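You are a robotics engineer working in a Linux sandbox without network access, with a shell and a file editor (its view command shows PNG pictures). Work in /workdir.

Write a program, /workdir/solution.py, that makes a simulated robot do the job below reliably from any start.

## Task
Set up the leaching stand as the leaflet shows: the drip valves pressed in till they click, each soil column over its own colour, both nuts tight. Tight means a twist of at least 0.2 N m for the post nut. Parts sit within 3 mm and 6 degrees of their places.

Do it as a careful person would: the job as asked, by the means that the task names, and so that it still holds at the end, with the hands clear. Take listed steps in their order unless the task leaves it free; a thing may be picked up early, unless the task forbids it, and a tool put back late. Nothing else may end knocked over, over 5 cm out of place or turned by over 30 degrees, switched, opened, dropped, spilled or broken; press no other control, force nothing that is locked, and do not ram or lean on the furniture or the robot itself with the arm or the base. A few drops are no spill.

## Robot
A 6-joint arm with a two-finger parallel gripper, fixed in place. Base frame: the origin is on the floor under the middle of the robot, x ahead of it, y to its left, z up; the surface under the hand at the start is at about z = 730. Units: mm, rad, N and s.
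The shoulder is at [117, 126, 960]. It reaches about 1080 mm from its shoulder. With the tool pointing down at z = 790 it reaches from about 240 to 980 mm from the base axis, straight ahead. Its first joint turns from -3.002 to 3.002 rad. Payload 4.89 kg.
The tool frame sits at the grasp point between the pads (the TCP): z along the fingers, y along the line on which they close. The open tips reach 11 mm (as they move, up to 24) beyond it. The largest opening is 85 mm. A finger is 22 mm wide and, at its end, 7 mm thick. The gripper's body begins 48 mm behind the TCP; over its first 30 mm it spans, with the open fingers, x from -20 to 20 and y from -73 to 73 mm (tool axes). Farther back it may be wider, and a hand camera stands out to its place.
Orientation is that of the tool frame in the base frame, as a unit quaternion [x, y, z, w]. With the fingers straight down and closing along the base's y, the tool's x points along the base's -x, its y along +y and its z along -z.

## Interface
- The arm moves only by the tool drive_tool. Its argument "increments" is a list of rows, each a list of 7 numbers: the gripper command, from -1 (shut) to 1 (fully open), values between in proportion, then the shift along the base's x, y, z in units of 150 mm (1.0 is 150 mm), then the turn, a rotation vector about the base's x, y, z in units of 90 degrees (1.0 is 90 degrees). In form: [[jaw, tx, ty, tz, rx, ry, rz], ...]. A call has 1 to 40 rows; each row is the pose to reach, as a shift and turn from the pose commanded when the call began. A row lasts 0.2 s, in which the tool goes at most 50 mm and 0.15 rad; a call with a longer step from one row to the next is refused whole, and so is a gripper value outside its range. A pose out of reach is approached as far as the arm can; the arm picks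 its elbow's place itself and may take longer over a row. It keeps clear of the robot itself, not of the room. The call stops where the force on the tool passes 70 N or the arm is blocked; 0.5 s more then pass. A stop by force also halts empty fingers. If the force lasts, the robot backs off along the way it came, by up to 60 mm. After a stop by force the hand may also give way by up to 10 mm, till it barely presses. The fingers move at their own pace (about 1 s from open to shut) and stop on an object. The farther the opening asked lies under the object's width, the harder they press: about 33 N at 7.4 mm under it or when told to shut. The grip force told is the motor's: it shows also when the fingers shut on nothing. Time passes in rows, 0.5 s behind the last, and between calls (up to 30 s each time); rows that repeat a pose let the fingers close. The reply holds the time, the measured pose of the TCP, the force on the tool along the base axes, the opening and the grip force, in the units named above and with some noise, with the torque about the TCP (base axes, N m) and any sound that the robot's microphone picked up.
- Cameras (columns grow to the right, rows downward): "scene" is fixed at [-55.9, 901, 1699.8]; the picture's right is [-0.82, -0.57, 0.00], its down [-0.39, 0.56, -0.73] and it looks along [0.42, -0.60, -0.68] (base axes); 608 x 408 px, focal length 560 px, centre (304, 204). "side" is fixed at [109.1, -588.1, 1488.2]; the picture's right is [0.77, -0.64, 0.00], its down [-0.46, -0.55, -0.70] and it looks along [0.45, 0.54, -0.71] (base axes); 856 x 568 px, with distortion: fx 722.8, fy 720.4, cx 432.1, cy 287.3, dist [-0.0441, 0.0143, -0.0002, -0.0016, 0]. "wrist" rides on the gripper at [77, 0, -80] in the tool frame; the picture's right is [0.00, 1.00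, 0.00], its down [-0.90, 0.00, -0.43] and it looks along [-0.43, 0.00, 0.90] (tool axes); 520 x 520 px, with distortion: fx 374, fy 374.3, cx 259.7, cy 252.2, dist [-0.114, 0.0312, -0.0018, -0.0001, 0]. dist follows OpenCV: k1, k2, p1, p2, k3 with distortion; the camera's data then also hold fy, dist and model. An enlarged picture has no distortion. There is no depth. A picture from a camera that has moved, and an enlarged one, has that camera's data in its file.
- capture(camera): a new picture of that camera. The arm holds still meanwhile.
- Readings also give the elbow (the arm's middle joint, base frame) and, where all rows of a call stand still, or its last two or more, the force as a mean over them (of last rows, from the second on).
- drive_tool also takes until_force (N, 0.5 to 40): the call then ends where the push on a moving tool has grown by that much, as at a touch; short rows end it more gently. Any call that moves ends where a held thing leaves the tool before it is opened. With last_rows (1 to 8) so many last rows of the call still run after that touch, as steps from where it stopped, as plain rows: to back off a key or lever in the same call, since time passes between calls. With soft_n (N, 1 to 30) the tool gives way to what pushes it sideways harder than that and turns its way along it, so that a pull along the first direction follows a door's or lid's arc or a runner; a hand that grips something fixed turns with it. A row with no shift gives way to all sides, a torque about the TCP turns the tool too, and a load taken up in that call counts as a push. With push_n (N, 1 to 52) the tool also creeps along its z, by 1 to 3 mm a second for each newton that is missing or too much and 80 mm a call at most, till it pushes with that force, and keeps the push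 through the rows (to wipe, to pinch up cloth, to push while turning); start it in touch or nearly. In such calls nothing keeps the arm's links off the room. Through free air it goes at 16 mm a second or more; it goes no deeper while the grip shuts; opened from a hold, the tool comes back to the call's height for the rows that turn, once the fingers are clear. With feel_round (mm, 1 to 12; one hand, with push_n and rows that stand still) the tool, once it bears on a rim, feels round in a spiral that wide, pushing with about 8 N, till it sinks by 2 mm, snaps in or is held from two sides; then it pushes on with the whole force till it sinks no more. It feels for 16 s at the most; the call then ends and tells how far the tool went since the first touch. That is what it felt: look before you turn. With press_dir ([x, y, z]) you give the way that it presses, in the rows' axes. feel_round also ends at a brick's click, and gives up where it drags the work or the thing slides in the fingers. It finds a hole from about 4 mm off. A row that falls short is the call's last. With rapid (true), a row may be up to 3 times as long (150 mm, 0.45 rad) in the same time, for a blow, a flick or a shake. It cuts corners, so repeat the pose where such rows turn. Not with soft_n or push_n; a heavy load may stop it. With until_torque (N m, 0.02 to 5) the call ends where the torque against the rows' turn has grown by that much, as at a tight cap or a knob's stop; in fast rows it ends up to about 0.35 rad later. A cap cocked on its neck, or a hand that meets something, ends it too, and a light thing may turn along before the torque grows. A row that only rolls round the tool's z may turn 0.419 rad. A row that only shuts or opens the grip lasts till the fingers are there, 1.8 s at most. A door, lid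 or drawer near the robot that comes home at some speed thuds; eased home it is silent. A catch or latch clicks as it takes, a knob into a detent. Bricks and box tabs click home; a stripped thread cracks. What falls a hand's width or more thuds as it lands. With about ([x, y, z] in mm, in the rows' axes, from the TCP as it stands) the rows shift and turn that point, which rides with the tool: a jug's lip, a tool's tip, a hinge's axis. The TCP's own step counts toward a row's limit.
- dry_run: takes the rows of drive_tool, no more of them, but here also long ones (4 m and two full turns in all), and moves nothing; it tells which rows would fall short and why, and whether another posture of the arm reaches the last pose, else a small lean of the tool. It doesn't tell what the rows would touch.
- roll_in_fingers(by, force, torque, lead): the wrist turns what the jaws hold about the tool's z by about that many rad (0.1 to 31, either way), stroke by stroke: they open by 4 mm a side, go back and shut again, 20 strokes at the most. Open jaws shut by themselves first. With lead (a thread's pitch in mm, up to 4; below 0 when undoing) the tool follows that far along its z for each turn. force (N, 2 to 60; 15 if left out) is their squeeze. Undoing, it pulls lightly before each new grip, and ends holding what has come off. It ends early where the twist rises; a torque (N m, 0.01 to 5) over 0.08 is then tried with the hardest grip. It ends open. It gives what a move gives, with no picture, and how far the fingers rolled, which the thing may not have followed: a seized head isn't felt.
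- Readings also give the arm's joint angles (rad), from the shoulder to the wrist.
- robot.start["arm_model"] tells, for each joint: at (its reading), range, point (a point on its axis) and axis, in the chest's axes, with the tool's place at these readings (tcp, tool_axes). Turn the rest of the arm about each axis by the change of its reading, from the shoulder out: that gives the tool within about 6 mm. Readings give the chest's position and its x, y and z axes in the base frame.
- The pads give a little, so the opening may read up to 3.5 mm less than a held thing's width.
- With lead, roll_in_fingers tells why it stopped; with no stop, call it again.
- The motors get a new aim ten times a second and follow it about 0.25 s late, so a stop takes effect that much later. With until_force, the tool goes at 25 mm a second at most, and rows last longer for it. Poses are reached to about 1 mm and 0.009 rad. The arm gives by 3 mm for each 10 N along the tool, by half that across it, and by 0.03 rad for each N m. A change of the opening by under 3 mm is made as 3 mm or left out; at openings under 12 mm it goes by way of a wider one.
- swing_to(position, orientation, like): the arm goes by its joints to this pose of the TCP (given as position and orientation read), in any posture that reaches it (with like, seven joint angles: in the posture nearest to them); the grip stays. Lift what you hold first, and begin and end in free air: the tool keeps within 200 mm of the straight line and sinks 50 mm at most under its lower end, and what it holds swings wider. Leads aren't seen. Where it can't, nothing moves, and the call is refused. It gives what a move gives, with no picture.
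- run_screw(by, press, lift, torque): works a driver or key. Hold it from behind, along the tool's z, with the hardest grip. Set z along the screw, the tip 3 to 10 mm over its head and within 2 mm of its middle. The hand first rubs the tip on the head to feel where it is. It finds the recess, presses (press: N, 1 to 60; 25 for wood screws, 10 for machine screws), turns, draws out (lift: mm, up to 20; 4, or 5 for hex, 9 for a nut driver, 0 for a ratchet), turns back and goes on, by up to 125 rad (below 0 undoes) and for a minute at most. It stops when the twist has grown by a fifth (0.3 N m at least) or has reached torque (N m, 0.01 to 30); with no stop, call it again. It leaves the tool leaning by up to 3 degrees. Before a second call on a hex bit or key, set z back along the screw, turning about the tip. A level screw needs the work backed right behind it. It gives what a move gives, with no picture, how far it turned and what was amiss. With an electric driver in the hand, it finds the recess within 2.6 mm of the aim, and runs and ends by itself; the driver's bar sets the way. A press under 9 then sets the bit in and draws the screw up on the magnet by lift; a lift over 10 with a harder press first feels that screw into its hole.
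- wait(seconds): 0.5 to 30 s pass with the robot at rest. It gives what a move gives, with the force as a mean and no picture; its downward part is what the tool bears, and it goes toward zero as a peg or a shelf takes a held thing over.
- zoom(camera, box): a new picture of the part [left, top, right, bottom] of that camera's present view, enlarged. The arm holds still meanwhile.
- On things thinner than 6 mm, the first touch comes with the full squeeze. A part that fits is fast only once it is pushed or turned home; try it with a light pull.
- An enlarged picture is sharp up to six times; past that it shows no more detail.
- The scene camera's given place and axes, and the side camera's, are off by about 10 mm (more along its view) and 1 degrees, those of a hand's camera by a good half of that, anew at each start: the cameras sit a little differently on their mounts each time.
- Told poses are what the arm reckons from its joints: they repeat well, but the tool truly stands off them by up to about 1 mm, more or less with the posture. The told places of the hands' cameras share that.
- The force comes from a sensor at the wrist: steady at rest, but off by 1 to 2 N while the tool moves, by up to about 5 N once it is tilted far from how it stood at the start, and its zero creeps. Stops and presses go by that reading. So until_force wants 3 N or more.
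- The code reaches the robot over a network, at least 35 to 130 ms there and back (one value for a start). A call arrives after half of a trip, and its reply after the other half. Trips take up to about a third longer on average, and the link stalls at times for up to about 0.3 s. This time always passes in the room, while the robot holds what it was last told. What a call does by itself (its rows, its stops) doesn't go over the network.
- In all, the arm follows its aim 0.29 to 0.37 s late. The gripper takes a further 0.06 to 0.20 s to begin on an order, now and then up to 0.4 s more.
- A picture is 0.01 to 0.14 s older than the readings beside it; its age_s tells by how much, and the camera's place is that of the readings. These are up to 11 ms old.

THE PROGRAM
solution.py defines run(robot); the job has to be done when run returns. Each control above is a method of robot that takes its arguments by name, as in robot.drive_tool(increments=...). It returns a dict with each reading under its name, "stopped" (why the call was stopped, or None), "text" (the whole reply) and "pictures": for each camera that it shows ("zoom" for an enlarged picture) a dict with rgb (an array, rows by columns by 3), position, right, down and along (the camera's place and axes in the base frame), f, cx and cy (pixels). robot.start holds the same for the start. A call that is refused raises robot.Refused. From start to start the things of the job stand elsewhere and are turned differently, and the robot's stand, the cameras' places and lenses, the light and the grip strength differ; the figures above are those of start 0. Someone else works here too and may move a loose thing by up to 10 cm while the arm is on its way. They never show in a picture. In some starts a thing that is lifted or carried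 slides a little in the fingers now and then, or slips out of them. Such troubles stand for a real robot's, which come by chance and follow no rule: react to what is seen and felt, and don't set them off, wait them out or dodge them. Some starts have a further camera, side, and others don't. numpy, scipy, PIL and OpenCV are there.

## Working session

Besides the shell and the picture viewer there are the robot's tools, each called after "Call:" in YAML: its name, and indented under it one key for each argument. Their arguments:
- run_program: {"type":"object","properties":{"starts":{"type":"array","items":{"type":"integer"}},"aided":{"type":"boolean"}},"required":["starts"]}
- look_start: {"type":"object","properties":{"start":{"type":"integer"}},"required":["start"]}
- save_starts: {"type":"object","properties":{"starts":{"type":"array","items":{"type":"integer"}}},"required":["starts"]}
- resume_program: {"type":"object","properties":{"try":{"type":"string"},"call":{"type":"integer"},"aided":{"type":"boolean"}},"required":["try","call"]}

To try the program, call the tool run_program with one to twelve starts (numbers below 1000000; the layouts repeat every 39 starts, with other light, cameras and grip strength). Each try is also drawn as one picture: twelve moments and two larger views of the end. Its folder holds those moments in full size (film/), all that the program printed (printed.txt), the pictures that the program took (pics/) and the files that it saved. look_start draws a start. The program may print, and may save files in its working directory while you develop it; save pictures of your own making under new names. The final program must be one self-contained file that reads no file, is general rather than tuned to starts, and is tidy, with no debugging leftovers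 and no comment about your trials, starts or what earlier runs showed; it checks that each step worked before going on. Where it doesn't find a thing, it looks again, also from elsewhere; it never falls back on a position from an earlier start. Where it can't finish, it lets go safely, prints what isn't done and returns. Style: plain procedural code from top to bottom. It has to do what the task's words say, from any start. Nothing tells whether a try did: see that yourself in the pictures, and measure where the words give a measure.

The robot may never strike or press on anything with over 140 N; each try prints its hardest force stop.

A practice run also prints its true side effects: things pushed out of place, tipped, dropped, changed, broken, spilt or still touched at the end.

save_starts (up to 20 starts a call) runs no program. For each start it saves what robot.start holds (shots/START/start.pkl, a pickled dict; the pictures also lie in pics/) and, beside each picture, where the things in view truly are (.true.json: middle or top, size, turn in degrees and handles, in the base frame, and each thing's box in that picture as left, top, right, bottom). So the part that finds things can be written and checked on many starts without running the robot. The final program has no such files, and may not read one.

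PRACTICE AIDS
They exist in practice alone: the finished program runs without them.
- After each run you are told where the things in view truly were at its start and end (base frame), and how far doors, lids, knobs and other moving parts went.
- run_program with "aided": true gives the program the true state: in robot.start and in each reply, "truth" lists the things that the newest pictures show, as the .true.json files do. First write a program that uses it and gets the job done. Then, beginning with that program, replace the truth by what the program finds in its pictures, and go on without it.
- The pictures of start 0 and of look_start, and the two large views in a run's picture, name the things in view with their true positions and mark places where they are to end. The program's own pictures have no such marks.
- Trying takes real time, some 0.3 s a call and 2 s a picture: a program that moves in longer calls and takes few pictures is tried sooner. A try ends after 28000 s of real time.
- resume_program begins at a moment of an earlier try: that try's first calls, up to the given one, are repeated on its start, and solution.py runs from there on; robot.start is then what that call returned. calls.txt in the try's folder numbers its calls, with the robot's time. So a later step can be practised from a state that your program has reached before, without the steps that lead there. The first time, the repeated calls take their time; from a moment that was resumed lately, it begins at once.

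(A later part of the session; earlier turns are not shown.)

Call:
run_program:
  starts: [136,137,140,150,151,152,153,154,155,156]
  aided: true

```text
start 136: the program ran to its end; ended at 2977 s after 1313 calls; force stops 0; side effects: none; picture: runs/042_start136/film.png
truly, at the start (base frame, mm): leaching stand middle [654.0, 63.0, 807.0], turned 158.0 degrees; collecting vial middle [607.0, 324.0, 765.0], turned -168.0 degrees; collecting vial middle [779.0, 248.0, 744.0], turned 169.0 degrees; collecting vial middle [827.0, 357.0, 744.0], turned 104.0 degrees; collecting vial middle [731.0, 312.0, 765.0], turned 168.0 degrees; valve bar middle [648.0, 431.0, 751.0], turned -2.0 degrees; guide bar middle [650.0, 501.0, 750.0], turned -2.0 degrees; red soil column middle [595.0, -251.0, 779.0], turned 132.0 degrees; reservoir cup middle [844.0, -159.0, 748.0], turned -94.0 degrees; yellow soil column middle [809.0, -206.0, 772.0], turned -110.0 degrees; reservoir cup middle [670.0, -121.0, 758.0], turned 22.0 degrees; green soil column middle [736.0, -153.0, 779.0], turned -27.0 degrees; reservoir cup middle [655.0, -298.0, 758.0], turned -31.0 degrees; blue soil column middle [595.0, -87.0, 779.0], turned -113.0 degrees; reservoir cup middle [556.0, -312.0, 758.0], turned 86.0 degrees; drip valve middle [543.0, -71.0, 741.0], turned 137.0 degrees
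truly, at the end (base frame, mm): leaching stand middle [654.0, 63.0, 807.0], turned 158.0 degrees; collecting vial middle [679.0, 53.0, 766.0], turned -171.0 degrees; collecting vial middle [578.0, 95.0, 766.0], turned 84.0 degrees; collecting vial middle [730.0, 31.0, 766.0], turned 82.0 degrees; collecting vial middle [629.0, 73.0, 766.0], turned 166.0 degrees; valve bar middle [653.0, 64.0, 808.0], turned 158.0 degrees; guide bar middle [654.0, 63.0, 869.0], turned 158.0 degrees; red soil column middle [730.0, 32.0, 873.0], turned -68.0 degrees; reservoir cup middle [577.0, 95.0, 925.0], turned -132.0 degrees; yellow soil column middle [679.0, 53.0, 873.0], turned 48.0 degrees; reservoir cup middle [679.0, 53.0, 925.0], turned -1.0 degrees; green soil column middle [628.0, 74.0, 873.0], turned -49.0 degrees; reservoir cup middle [628.0, 73.0, 925.0], turned 128.0 degrees; blue soil column middle [578.0, 95.0, 873.0], turned -134.0 degrees; reservoir cup middle [730.0, 32.0, 925.0], turned -113.0 degrees; drip valve middle [679.0, 53.0, 819.0], turned -168.0 degrees
The stand is set up.
calls 1313 sim 2977.3 real 4245 cpu 745 None

start 137: the program ran to its end; ended at 2570 s after 1229 calls; force stops 0; side effects: none; picture: runs/042_start137/film.png
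truly, at the start (base frame, mm): leaching stand middle [535.0, 86.0, 807.0], turned 47.0 degrees; collecting vial middle [547.0, 290.0, 765.0], turned -123.0 degrees; collecting vial middle [613.0, 366.0, 765.0], turned 164.0 degrees; collecting vial middle [488.0, 236.0, 744.0], turned -1.0 degrees; collecting vial middle [701.0, 312.0, 765.0], turned 106.0 degrees; valve bar middle [554.0, 423.0, 751.0], turned 1.0 degrees; guide bar middle [552.0, 493.0, 750.0], turned 1.0 degrees; red soil column middle [708.0, -88.0, 772.0], turned 44.0 degrees; reservoir cup middle [458.0, -231.0, 758.0], turned -152.0 degrees; yellow soil column middle [544.0, -217.0, 779.0], turned -82.0 degrees; reservoir cup middle [611.0, -151.0, 758.0], turned -138.0 degrees; green soil column middle [674.0, -308.0, 779.0], turned 8.0 degrees; reservoir cup middle [412.0, -130.0, 758.0], turned -16.0 degrees; blue soil column middle [480.0, -101.0, 779.0], turned 108.0 degrees; reservoir cup middle [556.0, -291.0, 758.0], turned -164.0 degrees; drip valve middle [491.0, -373.0, 740.0], turned 71.0 degrees
truly, at the end (base frame, mm): leaching stand middle [534.0, 87.0, 807.0], turned 47.0 degrees; collecting vial middle [552.0, 106.0, 766.0], turned -137.0 degrees; collecting vial middle [478.0, 27.0, 766.0], turned -169.0 degrees; collecting vial middle [591.0, 146.0, 766.0], turned -51.0 degrees; collecting vial middle [515.0, 67.0, 766.0], turned 94.0 degrees; valve bar middle [534.0, 87.0, 808.0], turned 47.0 degrees; guide bar middle [534.0, 87.0, 870.0], turned 47.0 degrees; red soil column middle [477.0, 28.0, 873.0], turned -99.0 degrees; reservoir cup middle [553.0, 107.0, 925.0], turned -127.0 degrees; yellow soil column middle [515.0, 67.0, 873.0], turned 137.0 degrees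; reservoir cup middle [515.0, 67.0, 925.0], turned 69.0 degrees; green soil column middle [553.0, 107.0, 873.0], turned 45.0 degrees; reservoir cup middle [591.0, 147.0, 925.0], turned 107.0 degrees; blue soil column middle [590.0, 147.0, 873.0], turned 144.0 degrees; reservoir cup middle [477.0, 27.0, 925.0], turned -137.0 degrees; drip valve middle [477.0, 27.0, 819.0], turned 114.0 degrees
The stand is set up.
calls 1229 sim 2570.1 real 3564 cpu 437 None

start 140: the program ran to its end; ended at 2856 s after 1290 calls; force stops 1, the hardest at 70 N; side effects: none; picture: runs/042_start140/film.png
truly, at the start (base frame, mm): leaching stand middle [597.0, 147.0, 807.0], turned 13.0 degrees; collecting vial middle [618.0, 334.0, 765.0], turned -29.0 degrees; collecting vial middle [675.0, 356.0, 765.0], turned -76.0 degrees; collecting vial middle [457.0, 297.0, 744.0], turned -12.0 degrees; collecting vial middle [756.0, 279.0, 758.0], turned 104.0 degrees; valve bar middle [602.0, 458.0, 751.0], turned -4.0 degrees; guide bar middle [607.0, 528.0, 750.0], turned -4.0 degrees; red soil column middle [727.0, -190.0, 779.0], turned 97.0 degrees; reservoir cup middle [585.0, -115.0, 758.0], turned -127.0 degrees; yellow soil column middle [745.0, -85.0, 779.0], turned -119.0 degrees; reservoir cup middle [501.0, -300.0, 758.0], turned 88.0 degrees; green soil column middle [612.0, -174.0, 779.0], turned 131.0 degrees; reservoir cup middle [727.0, -356.0, 748.0], turned -1.0 degrees; blue soil column middle [731.0, -134.0, 779.0], turned 41.0 degrees; reservoir cup middle [497.0, -228.0, 758.0], turned 29.0 degrees; drip valve middle [454.0, -109.0, 748.0], turned -11.0 degrees
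truly, at the end (base frame, mm): leaching stand middle [596.0, 146.0, 807.0], turned 13.0 degrees; collecting vial middle [516.0, 128.0, 766.0], turned 4.0 degrees; collecting vial middle [570.0, 140.0, 766.0], turned -32.0 degrees; collecting vial middle [677.0, 165.0, 766.0], turned -90.0 degrees; collecting vial middle [623.0, 153.0, 766.0], turned 148.0 degrees; valve bar middle [596.0, 146.0, 808.0], turned -167.0 degrees; guide bar middle [596.0, 146.0, 869.0], turned 13.0 degrees; red soil column middle [516.0, 127.0, 873.0], turned 128.0 degrees; reservoir cup middle [569.0, 141.0, 925.0], turned 16.0 degrees; yellow soil column middle [569.0, 140.0, 873.0], turned -17.0 degrees; reservoir cup middle [516.0, 127.0, 925.0], turned 21.0 degrees; green soil column middle [623.0, 152.0, 873.0], turned -116.0 degrees; reservoir cup middle [677.0, 165.0, 925.0], turned -108.0 degrees; blue soil column middle [677.0, 164.0, 873.0], turned -175.0 degrees; reservoir cup middle [623.0, 152.0, 925.0], turned 142.0 degrees; drip valve middle [569.0, 140.0, 819.0], turned -73.0 degrees
The stand is set up.
calls 1290 sim 2856.4 real 4086 cpu 624 None

start 150: the program ran to its end; ended at 2569 s after 1208 calls; force stops 0; side effects: none; picture: runs/042_start150/film.png
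truly, at the start (base frame, mm): leaching stand middle [623.0, 0.0, 807.0], turned -50.0 degrees; collecting vial middle [685.0, 213.0, 765.0], turned 90.0 degrees; collecting vial middle [610.0, 280.0, 765.0], turned -107.0 degrees; collecting vial middle [677.0, 266.0, 765.0], turned 161.0 degrees; collecting vial middle [780.0, 271.0, 765.0], turned -26.0 degrees; valve bar middle [626.0, 342.0, 751.0], turned 4.0 degrees; guide bar middle [621.0, 412.0, 750.0], turned 4.0 degrees; red soil column middle [792.0, -345.0, 779.0], turned 70.0 degrees; reservoir cup middle [508.0, -198.0, 758.0], turned -141.0 degrees; yellow soil column middle [717.0, -187.0, 779.0], turned 142.0 degrees; reservoir cup middle [699.0, -308.0, 758.0], turned 50.0 degrees; green soil column middle [794.0, -397.0, 779.0], turned 157.0 degrees; reservoir cup middle [842.0, -280.0, 747.0], turned -90.0 degrees; blue soil column middle [591.0, -401.0, 779.0], turned -99.0 degrees; reservoir cup middle [574.0, -207.0, 758.0], turned -164.0 degrees; drip valve middle [535.0, -412.0, 748.0], turned -45.0 degrees
truly, at the end (base frame, mm): leaching stand middle [623.0, 0.0, 807.0], turned -50.0 degrees; collecting vial middle [570.0, 63.0, 766.0], turned -130.0 degrees; collecting vial middle [640.0, -22.0, 766.0], turned 142.0 degrees; collecting vial middle [676.0, -63.0, 766.0], turned -90.0 degrees; collecting vial middle [605.0, 20.0, 766.0], turned -147.0 degrees; valve bar middle [622.0, 0.0, 808.0], turned 130.0 degrees; guide bar middle [622.0, 0.0, 870.0], turned 130.0 degrees; red soil column middle [569.0, 64.0, 873.0], turned -31.0 degrees; reservoir cup middle [569.0, 64.0, 925.0], turned -90.0 degrees; yellow soil column middle [604.0, 21.0, 873.0], turned -138.0 degrees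; reservoir cup middle [639.0, -21.0, 925.0], turned -80.0 degrees; green soil column middle [639.0, -21.0, 873.0], turned -112.0 degrees; reservoir cup middle [675.0, -64.0, 925.0], turned -84.0 degrees; blue soil column middle [675.0, -64.0, 873.0], turned 161.0 degrees; reservoir cup middle [605.0, 21.0, 925.0], turned -84.0 degrees; drip valve middle [605.0, 21.0, 819.0], turned -112.0 degrees
The stand is set up.
calls 1208 sim 2568.8 real 3367 cpu 415 None

start 151: the program ran to its end; ended at 3009 s after 1354 calls; force stops 0; side effects: none; picture: runs/042_start151/film.png
truly, at the start (base frame, mm): leaching stand middle [678.0, 148.0, 807.0], turned 143.0 degrees; collecting vial middle [586.0, 399.0, 765.0], turned 78.0 degrees; collecting vial middle [650.0, 340.0, 765.0], turned -133.0 degrees; collecting vial middle [655.0, 402.0, 765.0], turned 125.0 degrees; collecting vial middle [789.0, 378.0, 765.0], turned 180.0 degrees; valve bar middle [689.0, 473.0, 751.0], turned 7.0 degrees; guide bar middle [681.0, 543.0, 750.0], turned 7.0 degrees; red soil column middle [826.0, -276.0, 772.0], turned 11.0 degrees; reservoir cup middle [542.0, -22.0, 750.0], turned -64.0 degrees; yellow soil column middle [647.0, -141.0, 779.0], turned -142.0 degrees; reservoir cup middle [691.0, -45.0, 758.0], turned -15.0 degrees; green soil column middle [597.0, -264.0, 779.0], turned 114.0 degrees; reservoir cup middle [721.0, -142.0, 758.0], turned 70.0 degrees; blue soil column middle [688.0, -328.0, 742.0], turned 180.0 degrees; reservoir cup middle [603.0, 2.0, 747.0], turned 175.0 degrees; drip valve middle [766.0, -31.0, 748.0], turned -167.0 degrees
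truly, at the end (base frame, mm): leaching stand middle [676.0, 148.0, 807.0], turned 143.0 degrees; collecting vial middle [699.0, 132.0, 766.0], turned -50.0 degrees; collecting vial middle [610.0, 197.0, 766.0], turned -147.0 degrees; collecting vial middle [742.0, 99.0, 766.0], turned -112.0 degrees; collecting vial middle [654.0, 165.0, 766.0], turned -99.0 degrees; valve bar middle [676.0, 149.0, 808.0], turned -37.0 degrees; guide bar middle [676.0, 148.0, 869.0], turned -37.0 degrees; red soil column middle [741.0, 99.0, 873.0], turned -175.0 degrees; reservoir cup middle [654.0, 165.0, 925.0], turned -72.0 degrees; yellow soil column middle [698.0, 131.0, 873.0], turned -148.0 degrees; reservoir cup middle [742.0, 99.0, 925.0], turned -22.0 degrees; green soil column middle [654.0, 165.0, 873.0], turned -72.0 degrees; reservoir cup middle [698.0, 131.0, 925.0], turned 64.0 degrees; blue soil column middle [610.0, 198.0, 873.0], turned 168.0 degrees; reservoir cup middle [610.0, 199.0, 925.0], turned -2.0 degrees; drip valve middle [742.0, 99.0, 819.0], turned -130.0 degrees
The stand is set up.
calls 1354 sim 3008.7 real 4081 cpu 592 None

start 152: the program ran to its end; ended at 3084 s after 1351 calls; force stops 0; side effects: none; picture: runs/042_start152/film.png
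truly, at the start (base frame, mm): leaching stand middle [742.0, -11.0, 807.0], turned 164.0 degrees; collecting vial middle [640.0, 237.0, 765.0], turned -26.0 degrees; collecting vial middle [740.0, 280.0, 765.0], turned 63.0 degrees; collecting vial middle [817.0, 271.0, 765.0], turned 169.0 degrees; collecting vial middle [830.0, 179.0, 745.0], turned 174.0 degrees; valve bar middle [744.0, 359.0, 751.0], turned -3.0 degrees; guide bar middle [747.0, 429.0, 750.0], turned -3.0 degrees; red soil column middle [663.0, -477.0, 742.0], turned -173.0 degrees; reservoir cup middle [942.0, -244.0, 747.0], turned 92.0 degrees; yellow soil column middle [826.0, -183.0, 779.0], turned -90.0 degrees; reservoir cup middle [760.0, -207.0, 758.0], turned 56.0 degrees; green soil column middle [757.0, -367.0, 750.0], turned 108.0 degrees; reservoir cup middle [629.0, -204.0, 758.0], turned -133.0 degrees; blue soil column middle [809.0, -267.0, 750.0], turned 60.0 degrees; reservoir cup middle [797.0, -465.0, 748.0], turned 3.0 degrees; drip valve middle [662.0, -398.0, 748.0], turned -19.0 degrees
truly, at the end (base frame, mm): leaching stand middle [742.0, -12.0, 807.0], turned 164.0 degrees; collecting vial middle [768.0, -19.0, 766.0], turned 168.0 degrees; collecting vial middle [821.0, -34.0, 766.0], turned -102.0 degrees; collecting vial middle [716.0, -4.0, 766.0], turned 3.0 degrees; collecting vial middle [662.0, 10.0, 766.0], turned 154.0 degrees; valve bar middle [741.0, -12.0, 808.0], turned -16.0 degrees; guide bar middle [742.0, -12.0, 869.0], turned 164.0 degrees; red soil column middle [821.0, -34.0, 873.0], turned -121.0 degrees; reservoir cup middle [661.0, 11.0, 925.0], turned 180.0 degrees; yellow soil column middle [768.0, -19.0, 873.0], turned -86.0 degrees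; reservoir cup middle [768.0, -19.0, 925.0], turned 51.0 degrees; green soil column middle [715.0, -4.0, 873.0], turned 10.0 degrees; reservoir cup middle [821.0, -34.0, 925.0], turned 40.0 degrees; blue soil column middle [662.0, 11.0, 873.0], turned 9.0 degrees; reservoir cup middle [714.0, -4.0, 925.0], turned 62.0 degrees; drip valve middle [821.0, -34.0, 819.0], turned -167.0 degrees
The stand is set up.
calls 1351 sim 3084.2 real 4108 cpu 663 None

start 153: the program ran to its end; ended at 2859 s after 1280 calls; force stops 0; side effects: none; picture: runs/042_start153/film.png
truly, at the start (base frame, mm): leaching stand middle [730.0, 60.0, 807.0], turned -89.0 degrees; collecting vial middle [594.0, 183.0, 745.0], turned -2.0 degrees; collecting vial middle [608.0, 280.0, 765.0], turned -4.0 degrees; collecting vial middle [599.0, 342.0, 765.0], turned -180.0 degrees; collecting vial middle [823.0, 264.0, 745.0], turned -88.0 degrees; valve bar middle [784.0, 350.0, 745.0], turned 0.0 degrees; guide bar middle [632.0, 433.0, 750.0], turned -2.0 degrees; red soil column middle [810.0, -360.0, 772.0], turned -105.0 degrees; reservoir cup middle [634.0, -163.0, 758.0], turned -140.0 degrees; yellow soil column middle [809.0, -152.0, 772.0], turned -44.0 degrees; reservoir cup middle [670.0, -246.0, 758.0], turned 169.0 degrees; green soil column middle [579.0, -179.0, 779.0], turned 158.0 degrees; reservoir cup middle [461.0, -184.0, 747.0], turned -90.0 degrees; blue soil column middle [792.0, -243.0, 779.0], turned -119.0 degrees; reservoir cup middle [714.0, -368.0, 758.0], turned -105.0 degrees; drip valve middle [511.0, -292.0, 748.0], turned 114.0 degrees
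truly, at the end (base frame, mm): leaching stand middle [725.0, 56.0, 807.0], turned -87.0 degrees; collecting vial middle [722.0, 138.0, 766.0], turned -169.0 degrees; collecting vial middle [724.0, 84.0, 766.0], turned 99.0 degrees; collecting vial middle [726.0, 29.0, 766.0], turned -68.0 degrees; collecting vial middle [729.0, -26.0, 766.0], turned 154.0 degrees; valve bar middle [726.0, 55.0, 808.0], turned 93.0 degrees; guide bar middle [725.0, 56.0, 870.0], turned 93.0 degrees; red soil column middle [722.0, 138.0, 873.0], turned -63.0 degrees; reservoir cup middle [722.0, 137.0, 925.0], turned 83.0 degrees; yellow soil column middle [724.0, 82.0, 873.0], turned 47.0 degrees; reservoir cup middle [727.0, 28.0, 925.0], turned 31.0 degrees; green soil column middle [727.0, 28.0, 873.0], turned 21.0 degrees; reservoir cup middle [730.0, -28.0, 925.0], turned -112.0 degrees; blue soil column middle [729.0, -27.0, 873.0], turned -76.0 degrees; reservoir cup middle [724.0, 83.0, 925.0], turned 118.0 degrees; drip valve middle [722.0, 138.0, 819.0], turned -166.0 degrees
The stand is set up.
calls 1280 sim 2859.1 real 3973 cpu 565 None

start 154: the program ran to its end; ended at 2992 s after 1347 calls; force stops 1, the hardest at 70 N; side effects: none; picture: runs/042_start154/film.png
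truly, at the start (base frame, mm): leaching stand middle [694.0, 109.0, 807.0], turned 154.0 degrees; collecting vial middle [886.0, 421.0, 745.0], turned 93.0 degrees; collecting vial middle [659.0, 335.0, 765.0], turned 126.0 degrees; collecting vial middle [559.0, 362.0, 765.0], turned -146.0 degrees; collecting vial middle [836.0, 337.0, 765.0], turned 16.0 degrees; valve bar middle [691.0, 464.0, 751.0], turned 4.0 degrees; guide bar middle [687.0, 534.0, 750.0], turned 4.0 degrees; red soil column middle [788.0, -150.0, 779.0], turned 14.0 degrees; reservoir cup middle [564.0, -303.0, 747.0], turned -6.0 degrees; yellow soil column middle [546.0, -149.0, 772.0], turned -140.0 degrees; reservoir cup middle [557.0, -47.0, 758.0], turned -6.0 degrees; green soil column middle [563.0, -96.0, 779.0], turned 143.0 degrees; reservoir cup middle [626.0, -259.0, 758.0], turned 102.0 degrees; blue soil column middle [659.0, 8.0, 742.0], turned -169.0 degrees; reservoir cup middle [863.0, -269.0, 750.0], turned -121.0 degrees; drip valve middle [636.0, -89.0, 748.0], turned -93.0 degrees
truly, at the end (base frame, mm): leaching stand middle [694.0, 109.0, 807.0], turned 154.0 degrees; collecting vial middle [620.0, 145.0, 766.0], turned -116.0 degrees; collecting vial middle [767.0, 72.0, 766.0], turned -100.0 degrees; collecting vial middle [719.0, 97.0, 766.0], turned 58.0 degrees; collecting vial middle [670.0, 121.0, 766.0], turned -141.0 degrees; valve bar middle [694.0, 109.0, 808.0], turned -26.0 degrees; guide bar middle [694.0, 109.0, 870.0], turned 154.0 degrees; red soil column middle [768.0, 72.0, 873.0], turned 78.0 degrees; reservoir cup middle [619.0, 146.0, 925.0], turned 137.0 degrees; yellow soil column middle [719.0, 96.0, 873.0], turned -86.0 degrees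; reservoir cup middle [768.0, 72.0, 925.0], turned 48.0 degrees; green soil column middle [669.0, 121.0, 873.0], turned -153.0 degrees; reservoir cup middle [669.0, 121.0, 925.0], turned -22.0 degrees; blue soil column middle [619.0, 146.0, 873.0], turned 108.0 degrees; reservoir cup middle [719.0, 97.0, 925.0], turned 83.0 degrees; drip valve middle [719.0, 97.0, 819.0], turned -61.0 degrees
The stand is set up.
calls 1347 sim 2992.4 real 4090 cpu 632 None

start 155: the program ran to its end; ended at 2928 s after 1300 calls; force stops 0; side effects: none; picture: runs/042_start155/film.png
truly, at the start (base frame, mm): leaching stand middle [647.0, 146.0, 807.0], turned 25.0 degrees; collecting vial middle [504.0, 353.0, 765.0], turned 28.0 degrees; collecting vial middle [593.0, 356.0, 765.0], turned 91.0 degrees; collecting vial middle [777.0, 290.0, 765.0], turned -92.0 degrees; collecting vial middle [741.0, 348.0, 765.0], turned 47.0 degrees; valve bar middle [658.0, 417.0, 751.0], turned -8.0 degrees; guide bar middle [669.0, 486.0, 750.0], turned -8.0 degrees; red soil column middle [498.0, -327.0, 772.0], turned -130.0 degrees; reservoir cup middle [712.0, -111.0, 758.0], turned -158.0 degrees; yellow soil column middle [808.0, -231.0, 772.0], turned 34.0 degrees; reservoir cup middle [680.0, -171.0, 758.0], turned -90.0 degrees; green soil column middle [534.0, -221.0, 779.0], turned -92.0 degrees; reservoir cup middle [680.0, -229.0, 758.0], turned -90.0 degrees; blue soil column middle [637.0, -102.0, 779.0], turned 2.0 degrees; reservoir cup middle [680.0, -287.0, 758.0], turned -90.0 degrees; drip valve middle [592.0, -62.0, 741.0], turned 45.0 degrees
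truly, at the end (base frame, mm): leaching stand middle [647.0, 146.0, 807.0], turned 25.0 degrees; collecting vial middle [722.0, 181.0, 766.0], turned 78.0 degrees; collecting vial middle [672.0, 157.0, 766.0], turned -114.0 degrees; collecting vial middle [571.0, 111.0, 766.0], turned -65.0 degrees; collecting vial middle [622.0, 133.0, 766.0], turned -158.0 degrees; valve bar middle [647.0, 145.0, 808.0], turned -155.0 degrees; guide bar middle [647.0, 146.0, 869.0], turned -155.0 degrees; red soil column middle [572.0, 111.0, 873.0], turned -30.0 degrees; reservoir cup middle [622.0, 133.0, 925.0], turned -83.0 degrees; yellow soil column middle [622.0, 134.0, 873.0], turned 143.0 degrees; reservoir cup middle [721.0, 180.0, 925.0], turned 165.0 degrees; green soil column middle [672.0, 157.0, 873.0], turned 13.0 degrees; reservoir cup middle [572.0, 111.0, 925.0], turned -25.0 degrees; blue soil column middle [722.0, 180.0, 873.0], turned 128.0 degrees; reservoir cup middle [672.0, 156.0, 925.0], turned -152.0 degrees; drip valve middle [672.0, 157.0, 819.0], turned -130.0 degrees
The stand is set up.
calls 1300 sim 2928.2 real 4099 cpu 660 None

start 156: the program ran to its end; ended at 2631 s after 1219 calls; force stops 0; side effects: none; picture: runs/042_start156/film.png
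truly, at the start (base frame, mm): leaching stand middle [531.0, 67.0, 807.0], turned 29.0 degrees; collecting vial middle [465.0, 316.0, 765.0], turned 14.0 degrees; collecting vial middle [537.0, 319.0, 765.0], turned 46.0 degrees; collecting vial middle [743.0, 344.0, 745.0], turned 96.0 degrees; collecting vial middle [618.0, 275.0, 765.0], turned -165.0 degrees; valve bar middle [543.0, 409.0, 751.0], turned 2.0 degrees; guide bar middle [541.0, 479.0, 750.0], turned 2.0 degrees; red soil column middle [526.0, -317.0, 779.0], turned 156.0 degrees; reservoir cup middle [447.0, -221.0, 758.0], turned -97.0 degrees; yellow soil column middle [446.0, -286.0, 779.0], turned -135.0 degrees; reservoir cup middle [694.0, -200.0, 758.0], turned 84.0 degrees; green soil column middle [618.0, -144.0, 779.0], turned 90.0 degrees; reservoir cup middle [559.0, -166.0, 758.0], turned 163.0 degrees; blue soil column middle [704.0, -155.0, 772.0], turned 160.0 degrees; reservoir cup middle [671.0, -393.0, 747.0], turned 5.0 degrees; drip valve middle [708.0, -287.0, 741.0], turned 71.0 degrees
truly, at the end (base frame, mm): leaching stand middle [531.0, 67.0, 807.0], turned 29.0 degrees; collecting vial middle [507.0, 53.0, 766.0], turned -147.0 degrees; collecting vial middle [603.0, 107.0, 766.0], turned -85.0 degrees; collecting vial middle [459.0, 27.0, 766.0], turned -61.0 degrees; collecting vial middle [554.0, 81.0, 766.0], turned 65.0 degrees; valve bar middle [531.0, 67.0, 808.0], turned 29.0 degrees; guide bar middle [531.0, 67.0, 869.0], turned -151.0 degrees; red soil column middle [459.0, 26.0, 873.0], turned 166.0 degrees; reservoir cup middle [555.0, 81.0, 925.0], turned 103.0 degrees; yellow soil column middle [506.0, 53.0, 873.0], turned 64.0 degrees; reservoir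 cup middle [507.0, 53.0, 925.0], turned 103.0 degrees; green soil column middle [555.0, 81.0, 873.0], turned 110.0 degrees; reservoir cup middle [458.0, 26.0, 925.0], turned -178.0 degrees; blue soil column middle [602.0, 107.0, 873.0], turned -170.0 degrees; reservoir cup middle [603.0, 108.0, 925.0], turned 5.0 degrees; drip valve middle [507.0, 53.0, 819.0], turned -104.0 degrees
The stand is set up.
calls 1219 sim 2631.2 real 3621 cpu 419 None
```

```bash
cd /workdir; for s in 136 137 140 150 151 152 153 154 155 156; do f=runs/042_start$s/trace.txt; echo "== $s: fit_one $(grep -c 'fit_one' $f) push $(grep -c ' push <' $f) aside $(grep -c 'shift_aside <' $f) put_down $(grep -c put_down $f) survey $(grep -c ' survey' $f) near $(grep -c search_near $f) LOST $(grep -c LOST $f) FAILED $(grep -c FAILED $f) thud $(grep -c -i thud $f) left $(grep -c -i 'left the' $f)"; grep -n -i -E "thud|70 N|passed|blocked|left the|FAILED" $f | cut -c1-260; done
```

```text
== 136: fit_one 25 push 0 aside 0 put_down 5 survey 1 near 0 LOST 0 FAILED 0 thud 0 left 0
== 137: fit_one 22 push 0 aside 0 put_down 1 survey 1 near 1 LOST 0 FAILED 0 thud 0 left 0
== 140: fit_one 23 push 0 aside 0 put_down 3 survey 1 near 0 LOST 0 FAILED 0 thud 0 left 0
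177: 583  1112           . [623.6 151.9 864.1] F [-1.8 -0.2 24.1] w 0.0 heard: snap | stopped in row 3: the force on the tool passed its limit at 70 N (the readings are from after the stop); the commanded pose is now the measured one
== 150: fit_one 23 push 0 aside 0 put_down 2 survey 1 near 1 LOST 1 FAILED 0 thud 0 left 0
== 151: fit_one 25 push 0 aside 0 put_down 4 survey 1 near 1 LOST 0 FAILED 1 thud 1 left 1
281: 840  1778       . [ 575.2 -117.2  879.7] F [ 1.2  2.  -0.7] w 0.0 heard: thud | stopped in row 13: the held thing left the tool; the commanded pose is now the measured one
282: 840  1778    TRAVEL FAILED [ 575.2 -117.2  879.7] [569.1 227.7 908.5] 14.807840610130894
== 152: fit_one 26 push 0 aside 0 put_down 5 survey 1 near 1 LOST 0 FAILED 1 thud 1 left 1
217: 696  1371       . [746.3 428.7 863.4] F [ 0.5 -1.   0.2] w 34.8 heard: thud
218: 697  1372       . [746.7 425.8 863.2] F [ 0.  -0.8  0.4] w 0.0 stopped in row 1: the held thing left the tool; the commanded pose is now the measured one
219: 697  1372    TRAVEL FAILED [746.7 425.8 863.2] [741.3 -10.9 887.3] 0.07768938491409844
== 153: fit_one 23 push 0 aside 0 put_down 3 survey 1 near 0 LOST 0 FAILED 0 thud 0 left 0
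== 154: fit_one 26 push 0 aside 0 put_down 5 survey 1 near 1 LOST 1 FAILED 0 thud 0 left 0
227: 717  1486           . [767.9  71.5 863.9] F [-1.9 -0.4 22.6] w 0.0 heard: snap | stopped in row 3: the force on the tool passed its limit at 70 N (the readings are from after the stop); the commanded pose is now the measured one
== 155: fit_one 26 push 0 aside 0 put_down 5 survey 1 near 1 LOST 0 FAILED 1 thud 1 left 1
28: 132   200       . [776.5 289.1 927.9] F [-0.1  0.1 -0.6] w 0.0 heard: thud | stopped in row 4: the held thing left the tool; the commanded pose is now the measured one
29: 132   200    TRAVEL FAILED [776.5 289.1 927.9] [621.8 133.2 792.2] 0.11491021179223687
== 156: fit_one 22 push 0 aside 0 put_down 2 survey 1 near 0 LOST 0 FAILED 0 thud 0 left 0
```

```bash
cd /workdir; grep -n -E " fit stand|fit_one|stand \[" runs/042_start153/trace.txt | cut -c1-200 | head -50
```

```text
1:  30    44  stand [730.5  59.1 730. ] [ -0.   -0.  -89.5] s0.59 err [-0.6  4.6 -3.1] [ 6.5  5.1 -2.2] [4.9 0.  0.1]
25: 122   176  fit_one  vial False
36: 161   247  fit_one  vial False
47: 195   316  fit_one  vial False
60: 235   394  fit_one  vial False
72: 263   511  fit_one  vial False
86: 321   619       fit stand d [0.  0.2 0. ] rot [-0.  0. -0.] s0.63
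88: 321   619  fit_one  valve bar False
109: 377   725       fit stand d [-0.1 -0.   0. ] rot [-0.  0. -0.] s0.53
111: 377   725  fit_one  valve False
133: 439   840  fit_one  valve False
155: 500   953  fit_one  valve False
177: 564  1080  fit_one  valve False
192: 599  1249  fit_one  valve False
204: 633  1368  fit_one  valve False
228: 713  1500       fit stand d [-0.  -0.1  0. ] rot [ 0.  0. -0.] s0.54
230: 713  1500  fit_one  guide bar False
251: 773  1600       fit stand d [-0.1  0.1  0. ] rot [0. 0. 0.] s0.51
253: 773  1600  fit_one  nut False
272: 825  1838  fit_one  nut False
296: 886  2111         fit stand d [-4.8 -3.7  0. ] rot [-0.   0.   2.1] s0.48
301: 905  2146       fit stand d [0.  0.1 0. ] rot [-0.  0. -0.] s0.50
303: 905  2146  fit_one  column False
317: 945  2224  fit_one  column False
330: 988  2303  fit_one  column False
344:1028  2380  fit_one  column False
360:1085  2494       fit stand d [-0.1 -0.1  0. ] rot [-0.  0.  0.] s0.47
362:1085  2494  fit_one  cup False
376:1126  2570  fit_one  cup False
389:1167  2651  fit_one  cup False
403:1212  2732  fit_one  cup False
419:1270  2840       fit stand d [0.2 0.1 0. ] rot [-0.  0.  0.] s0.47
```

View /workdir/runs/042_start153/film.png

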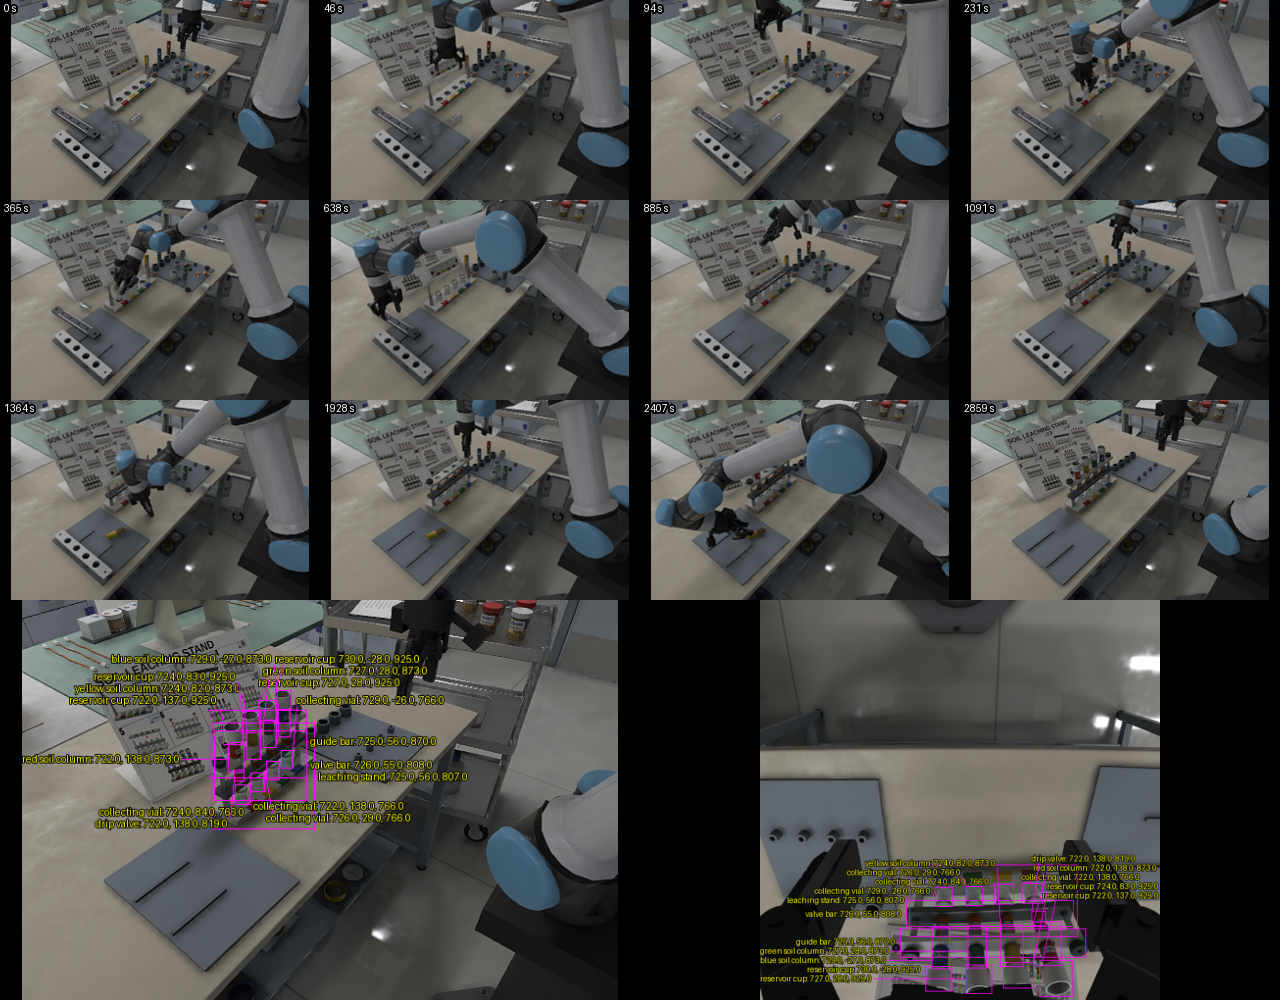

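```bash
cd /workdir; sed -n 253,302p runs/042_start153/trace.txt | cut -c1-330
```

```text
 773  1600  fit_one  nut False
 779  1610    confirm <nut [ 537.1 -344.1  746.2] ax[  0   0 100] m0.67 s0.67>
 779  1610    pick  <nut [ 537.1 -344.1  746.2] ax[  0   0 100] m0.67 s0.67> {c0.1 p[ 537.5 -344.1  765.7] tilt0 o44}
 790  1636    pick -> True
 794  1642    load d [ 0.2  0.  -0. ] rot 0.6 s0.70 
 794  1642    insert  {c0.2 p[729.6 189.5 907.5] tilt0 o40}
 799  1650      load d [-0.2  0.  -0.1] rot 0.0 s0.69 
 803  1657         . [729.1 189.8 908.3] F [-0.6 -0.5 -0.5] w 26.4 stop
 805  1660         . [729.  189.8 908.3] F [-0.5 -0.7 -0.5] w 26.4 stop
 805  1660      lower short 3.8 [729.5 189.7 904.5]
 806  1660      load d [ 0.2  0.  -0.1] rot 0.9 s0.62 
 806  1660    insert -> True
 809  1666    finish_seat  nut -130.0
 809  1666      tighten_nut  -130.0 False
 815  1739           . [728.4 189.6 904.9] F [-1.1  0.1 -1.4] w 39.2 fingers rolled: 18.85 | strokes: 7
 816  1805           . [728.8 189.6 903.3] F [-0.4  0.1 -1.4] w 39.2 fingers rolled: 15.708 | strokes: 6
 817  1828           . [728.4 189.5 903.3] F [-0.8 -0.1 -0.8] w 39.2 fingers rolled: 0.663 | strokes: 2 | stopped: the twist at the wrist rose to the torque asked for
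 817  1828      tighten_nut -> True
 825  1838      seat nut -130.0 [-0.2 -0.2  1.2] tilt 1.4 s0.74 
 825  1838  fit_one  nut False
 831  1850    confirm <nut [ 521.1 -119.2  741.5] ax[ 1 51 86] m0.67 s0.67>
 831  1850    pick  <nut [ 521.1 -119.2  741.5] ax[ 1 51 86] m0.67 s0.67> {c0.3 p[ 521.2 -110.7  761.5] tilt15 o44}
 837  1869    pick -> True
 841  1874    load d [0.3 0.  0.3] rot -0.0 s0.65 
 841  1874    insert  {c0.2 p[728.6 -72.2 909.9] tilt14 o40}
 843  1877      load d [0.3 0.  0.2] rot -0.0 s0.64 
 848  1885         . [729.2 -72.8 914.1] F [-1.5  0.  -1. ] w 26.8 stop
 850  1888         . [728.5 -72.9 913.8] F [-0.9  0.5 -1.6] w 26.8 stop
 850  1888      lower short 6.9 [728.9 -72.4 906.9]
 851  1905         . [728.7 -75.5 910.5] F [-1.9  0.5  6.6] w 26.8 the tool went since the first touch: [0.1, -3.1, -0.6]
 852  1907         . [728.7 -75.6 910.5] F [-1.2 -0.9  0.5] w 26.8 stop
 854  1909         . [728.6 -75.6 910.5] F [-0.3 -1.4 -1.6] w 26.8 stop
 854  1909      lower short 3.6 [728.7 -75.5 906.9]
 855  1909      load d [-0.1  0.  -0.1] rot -0.0 s0.62 
 855  1909    insert -> True
 858  1915    finish_seat  nut 130.0
 858  1915      tighten_nut  130.0 False
 864  1994           . [731.3 -74.2 906. ] F [-1.9  0.1 -1.5] w 40.4 fingers rolled: 19.199 | strokes: 7
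 865  2058           . [731.3 -74.  904.1] F [-0.5  0.3 -0.8] w 40.4 fingers rolled: 15.708 | strokes: 6
 866  2081           . [731.9 -74.  904.3] F [-0.6  0.  -1.4] w 39.2 fingers rolled: 0.14 | strokes: 2 | stopped: the twist at the wrist rose to the torque asked for
 866  2081      tighten_nut -> True
 874  2091      seat nut 130.0 [ 0.3 -3.5  0.9] tilt 0.9 s0.72 
 874  2091      relocate_stand 
 886  2111         fit stand d [-4.8 -3.7  0. ] rot [-0.   0.   2.1] s0.48
 886  2111      relocate_stand -> [4]
 892  2120      seat nut 130.0 [ 0.1 -0.3  1.1] tilt 0.8 s0.75 
 892  2120  review  nut
 892  2120    relocate_stand 
 905  2146       fit stand d [0.  0.1 0. ] rot [-0.  0. -0.] s0.50
 905  2146    relocate_stand -> [4]
```

```bash
cd /workdir; grep -h -E "seat (cup|column|nut|valve|vial) " runs/042_start*/trace.txt | awk '{k=$4; for(i=1;i<=NF;i++) if($i ~ /^s0\./){s=substr($i,2)+0; n[k]++; if(!(k in m)||s<m[k])m[k]=s; t[k]+=s}} END{for(k in n) print k,n[k],m[k],t[k]/n[k]}'; grep -h EMPTY runs/042_start*/trace.txt | head; echo; grep -h "confirm <" runs/042_start*/trace.txt | sed -E 's/.*confirm <([a-z ]+) \[.* m([0-9.]+) s([0-9.]+)(.*)/\2 \1 \3 \4/' | sort -n | head -20
```

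```text
column 42 0.5 0.570238
nut 22 0.6 0.705909
cup 41 0.58 0.727805
vial 41 0.4 0.509268
valve 50 0.54 0.6322

0.42 vial 0.42  T[ 0.1 -0.6  0.4]>
0.43 vial 0.43  T[ 0.3 -0.4  0.5]>
0.44 nut 0.59 >
0.45 nut 0.60 >
0.47 vial 0.47  T[ 0.1 -0.3  0.5]>
0.47 vial 0.47  T[ 0.5 -1.1 -0.9]>
0.47 vial 0.47  T[ 0.6 -0.7  0.6]>
0.47 vial 0.47  T[-0.2 -0.2  0.7]>
0.48 vial 0.48  T[ 0.1  0.1 -0.8]>
0.48 vial 0.48  T[ 0.1 -0.   0. ]>
0.48 vial 0.48  T[ 0.7 -0.3 -0.3]>
0.48 vial 0.48  T[ 1.1 -0.5 -1.4]>
0.48 vial 0.48  T[-0.1  0.5 -0.6]>
0.48 vial 0.48  T[-0.2 -0.2  0.3]>
0.48 vial 0.48  T[-0.4  0.2 -0.5]>
0.49 vial 0.49  T[ 0.  -0.3 -0.5]>
0.49 vial 0.49  T[ 1.3 -0.6 -1.1]>
0.49 vial 0.49  T[-0.8  0.7  0.2]>
0.50 vial 0.51  T[ 0.1 -0.1  0.7]>
0.51 column 0.51  T[ 0.   0.  -1.3]>
```

```bash
cd /workdir; cat src/*.py > solution.py; python -m py_compile solution.py && echo ok; awk 'length>120' solution.py | wc -l; grep -n -i -E "truth|open\(|pickle|start[0-9]|trial|debug" solution.py; wc solution.py; cp solution.py dev/solution_043.py; rm -rf dev/src_043; cp -r src dev/src_043; python - <<'E'
import ast,re
s=open('/workdir/solution.py').read()
t=ast.parse(s)
names=[n.name for n in t.body if isinstance(n,ast.FunctionDef)]
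for n in t.body:
    if isinstance(n,ast.Assign):
        names+=[x.id for tg in n.targets for x in ast.walk(tg) if isinstance(x,ast.Name)]
print([n for n in names if len(re.findall(r'\b'+n+r'\b',s))<2])
E
```

```text
ok
0
 1908 13128 97067 solution.py
[]
```

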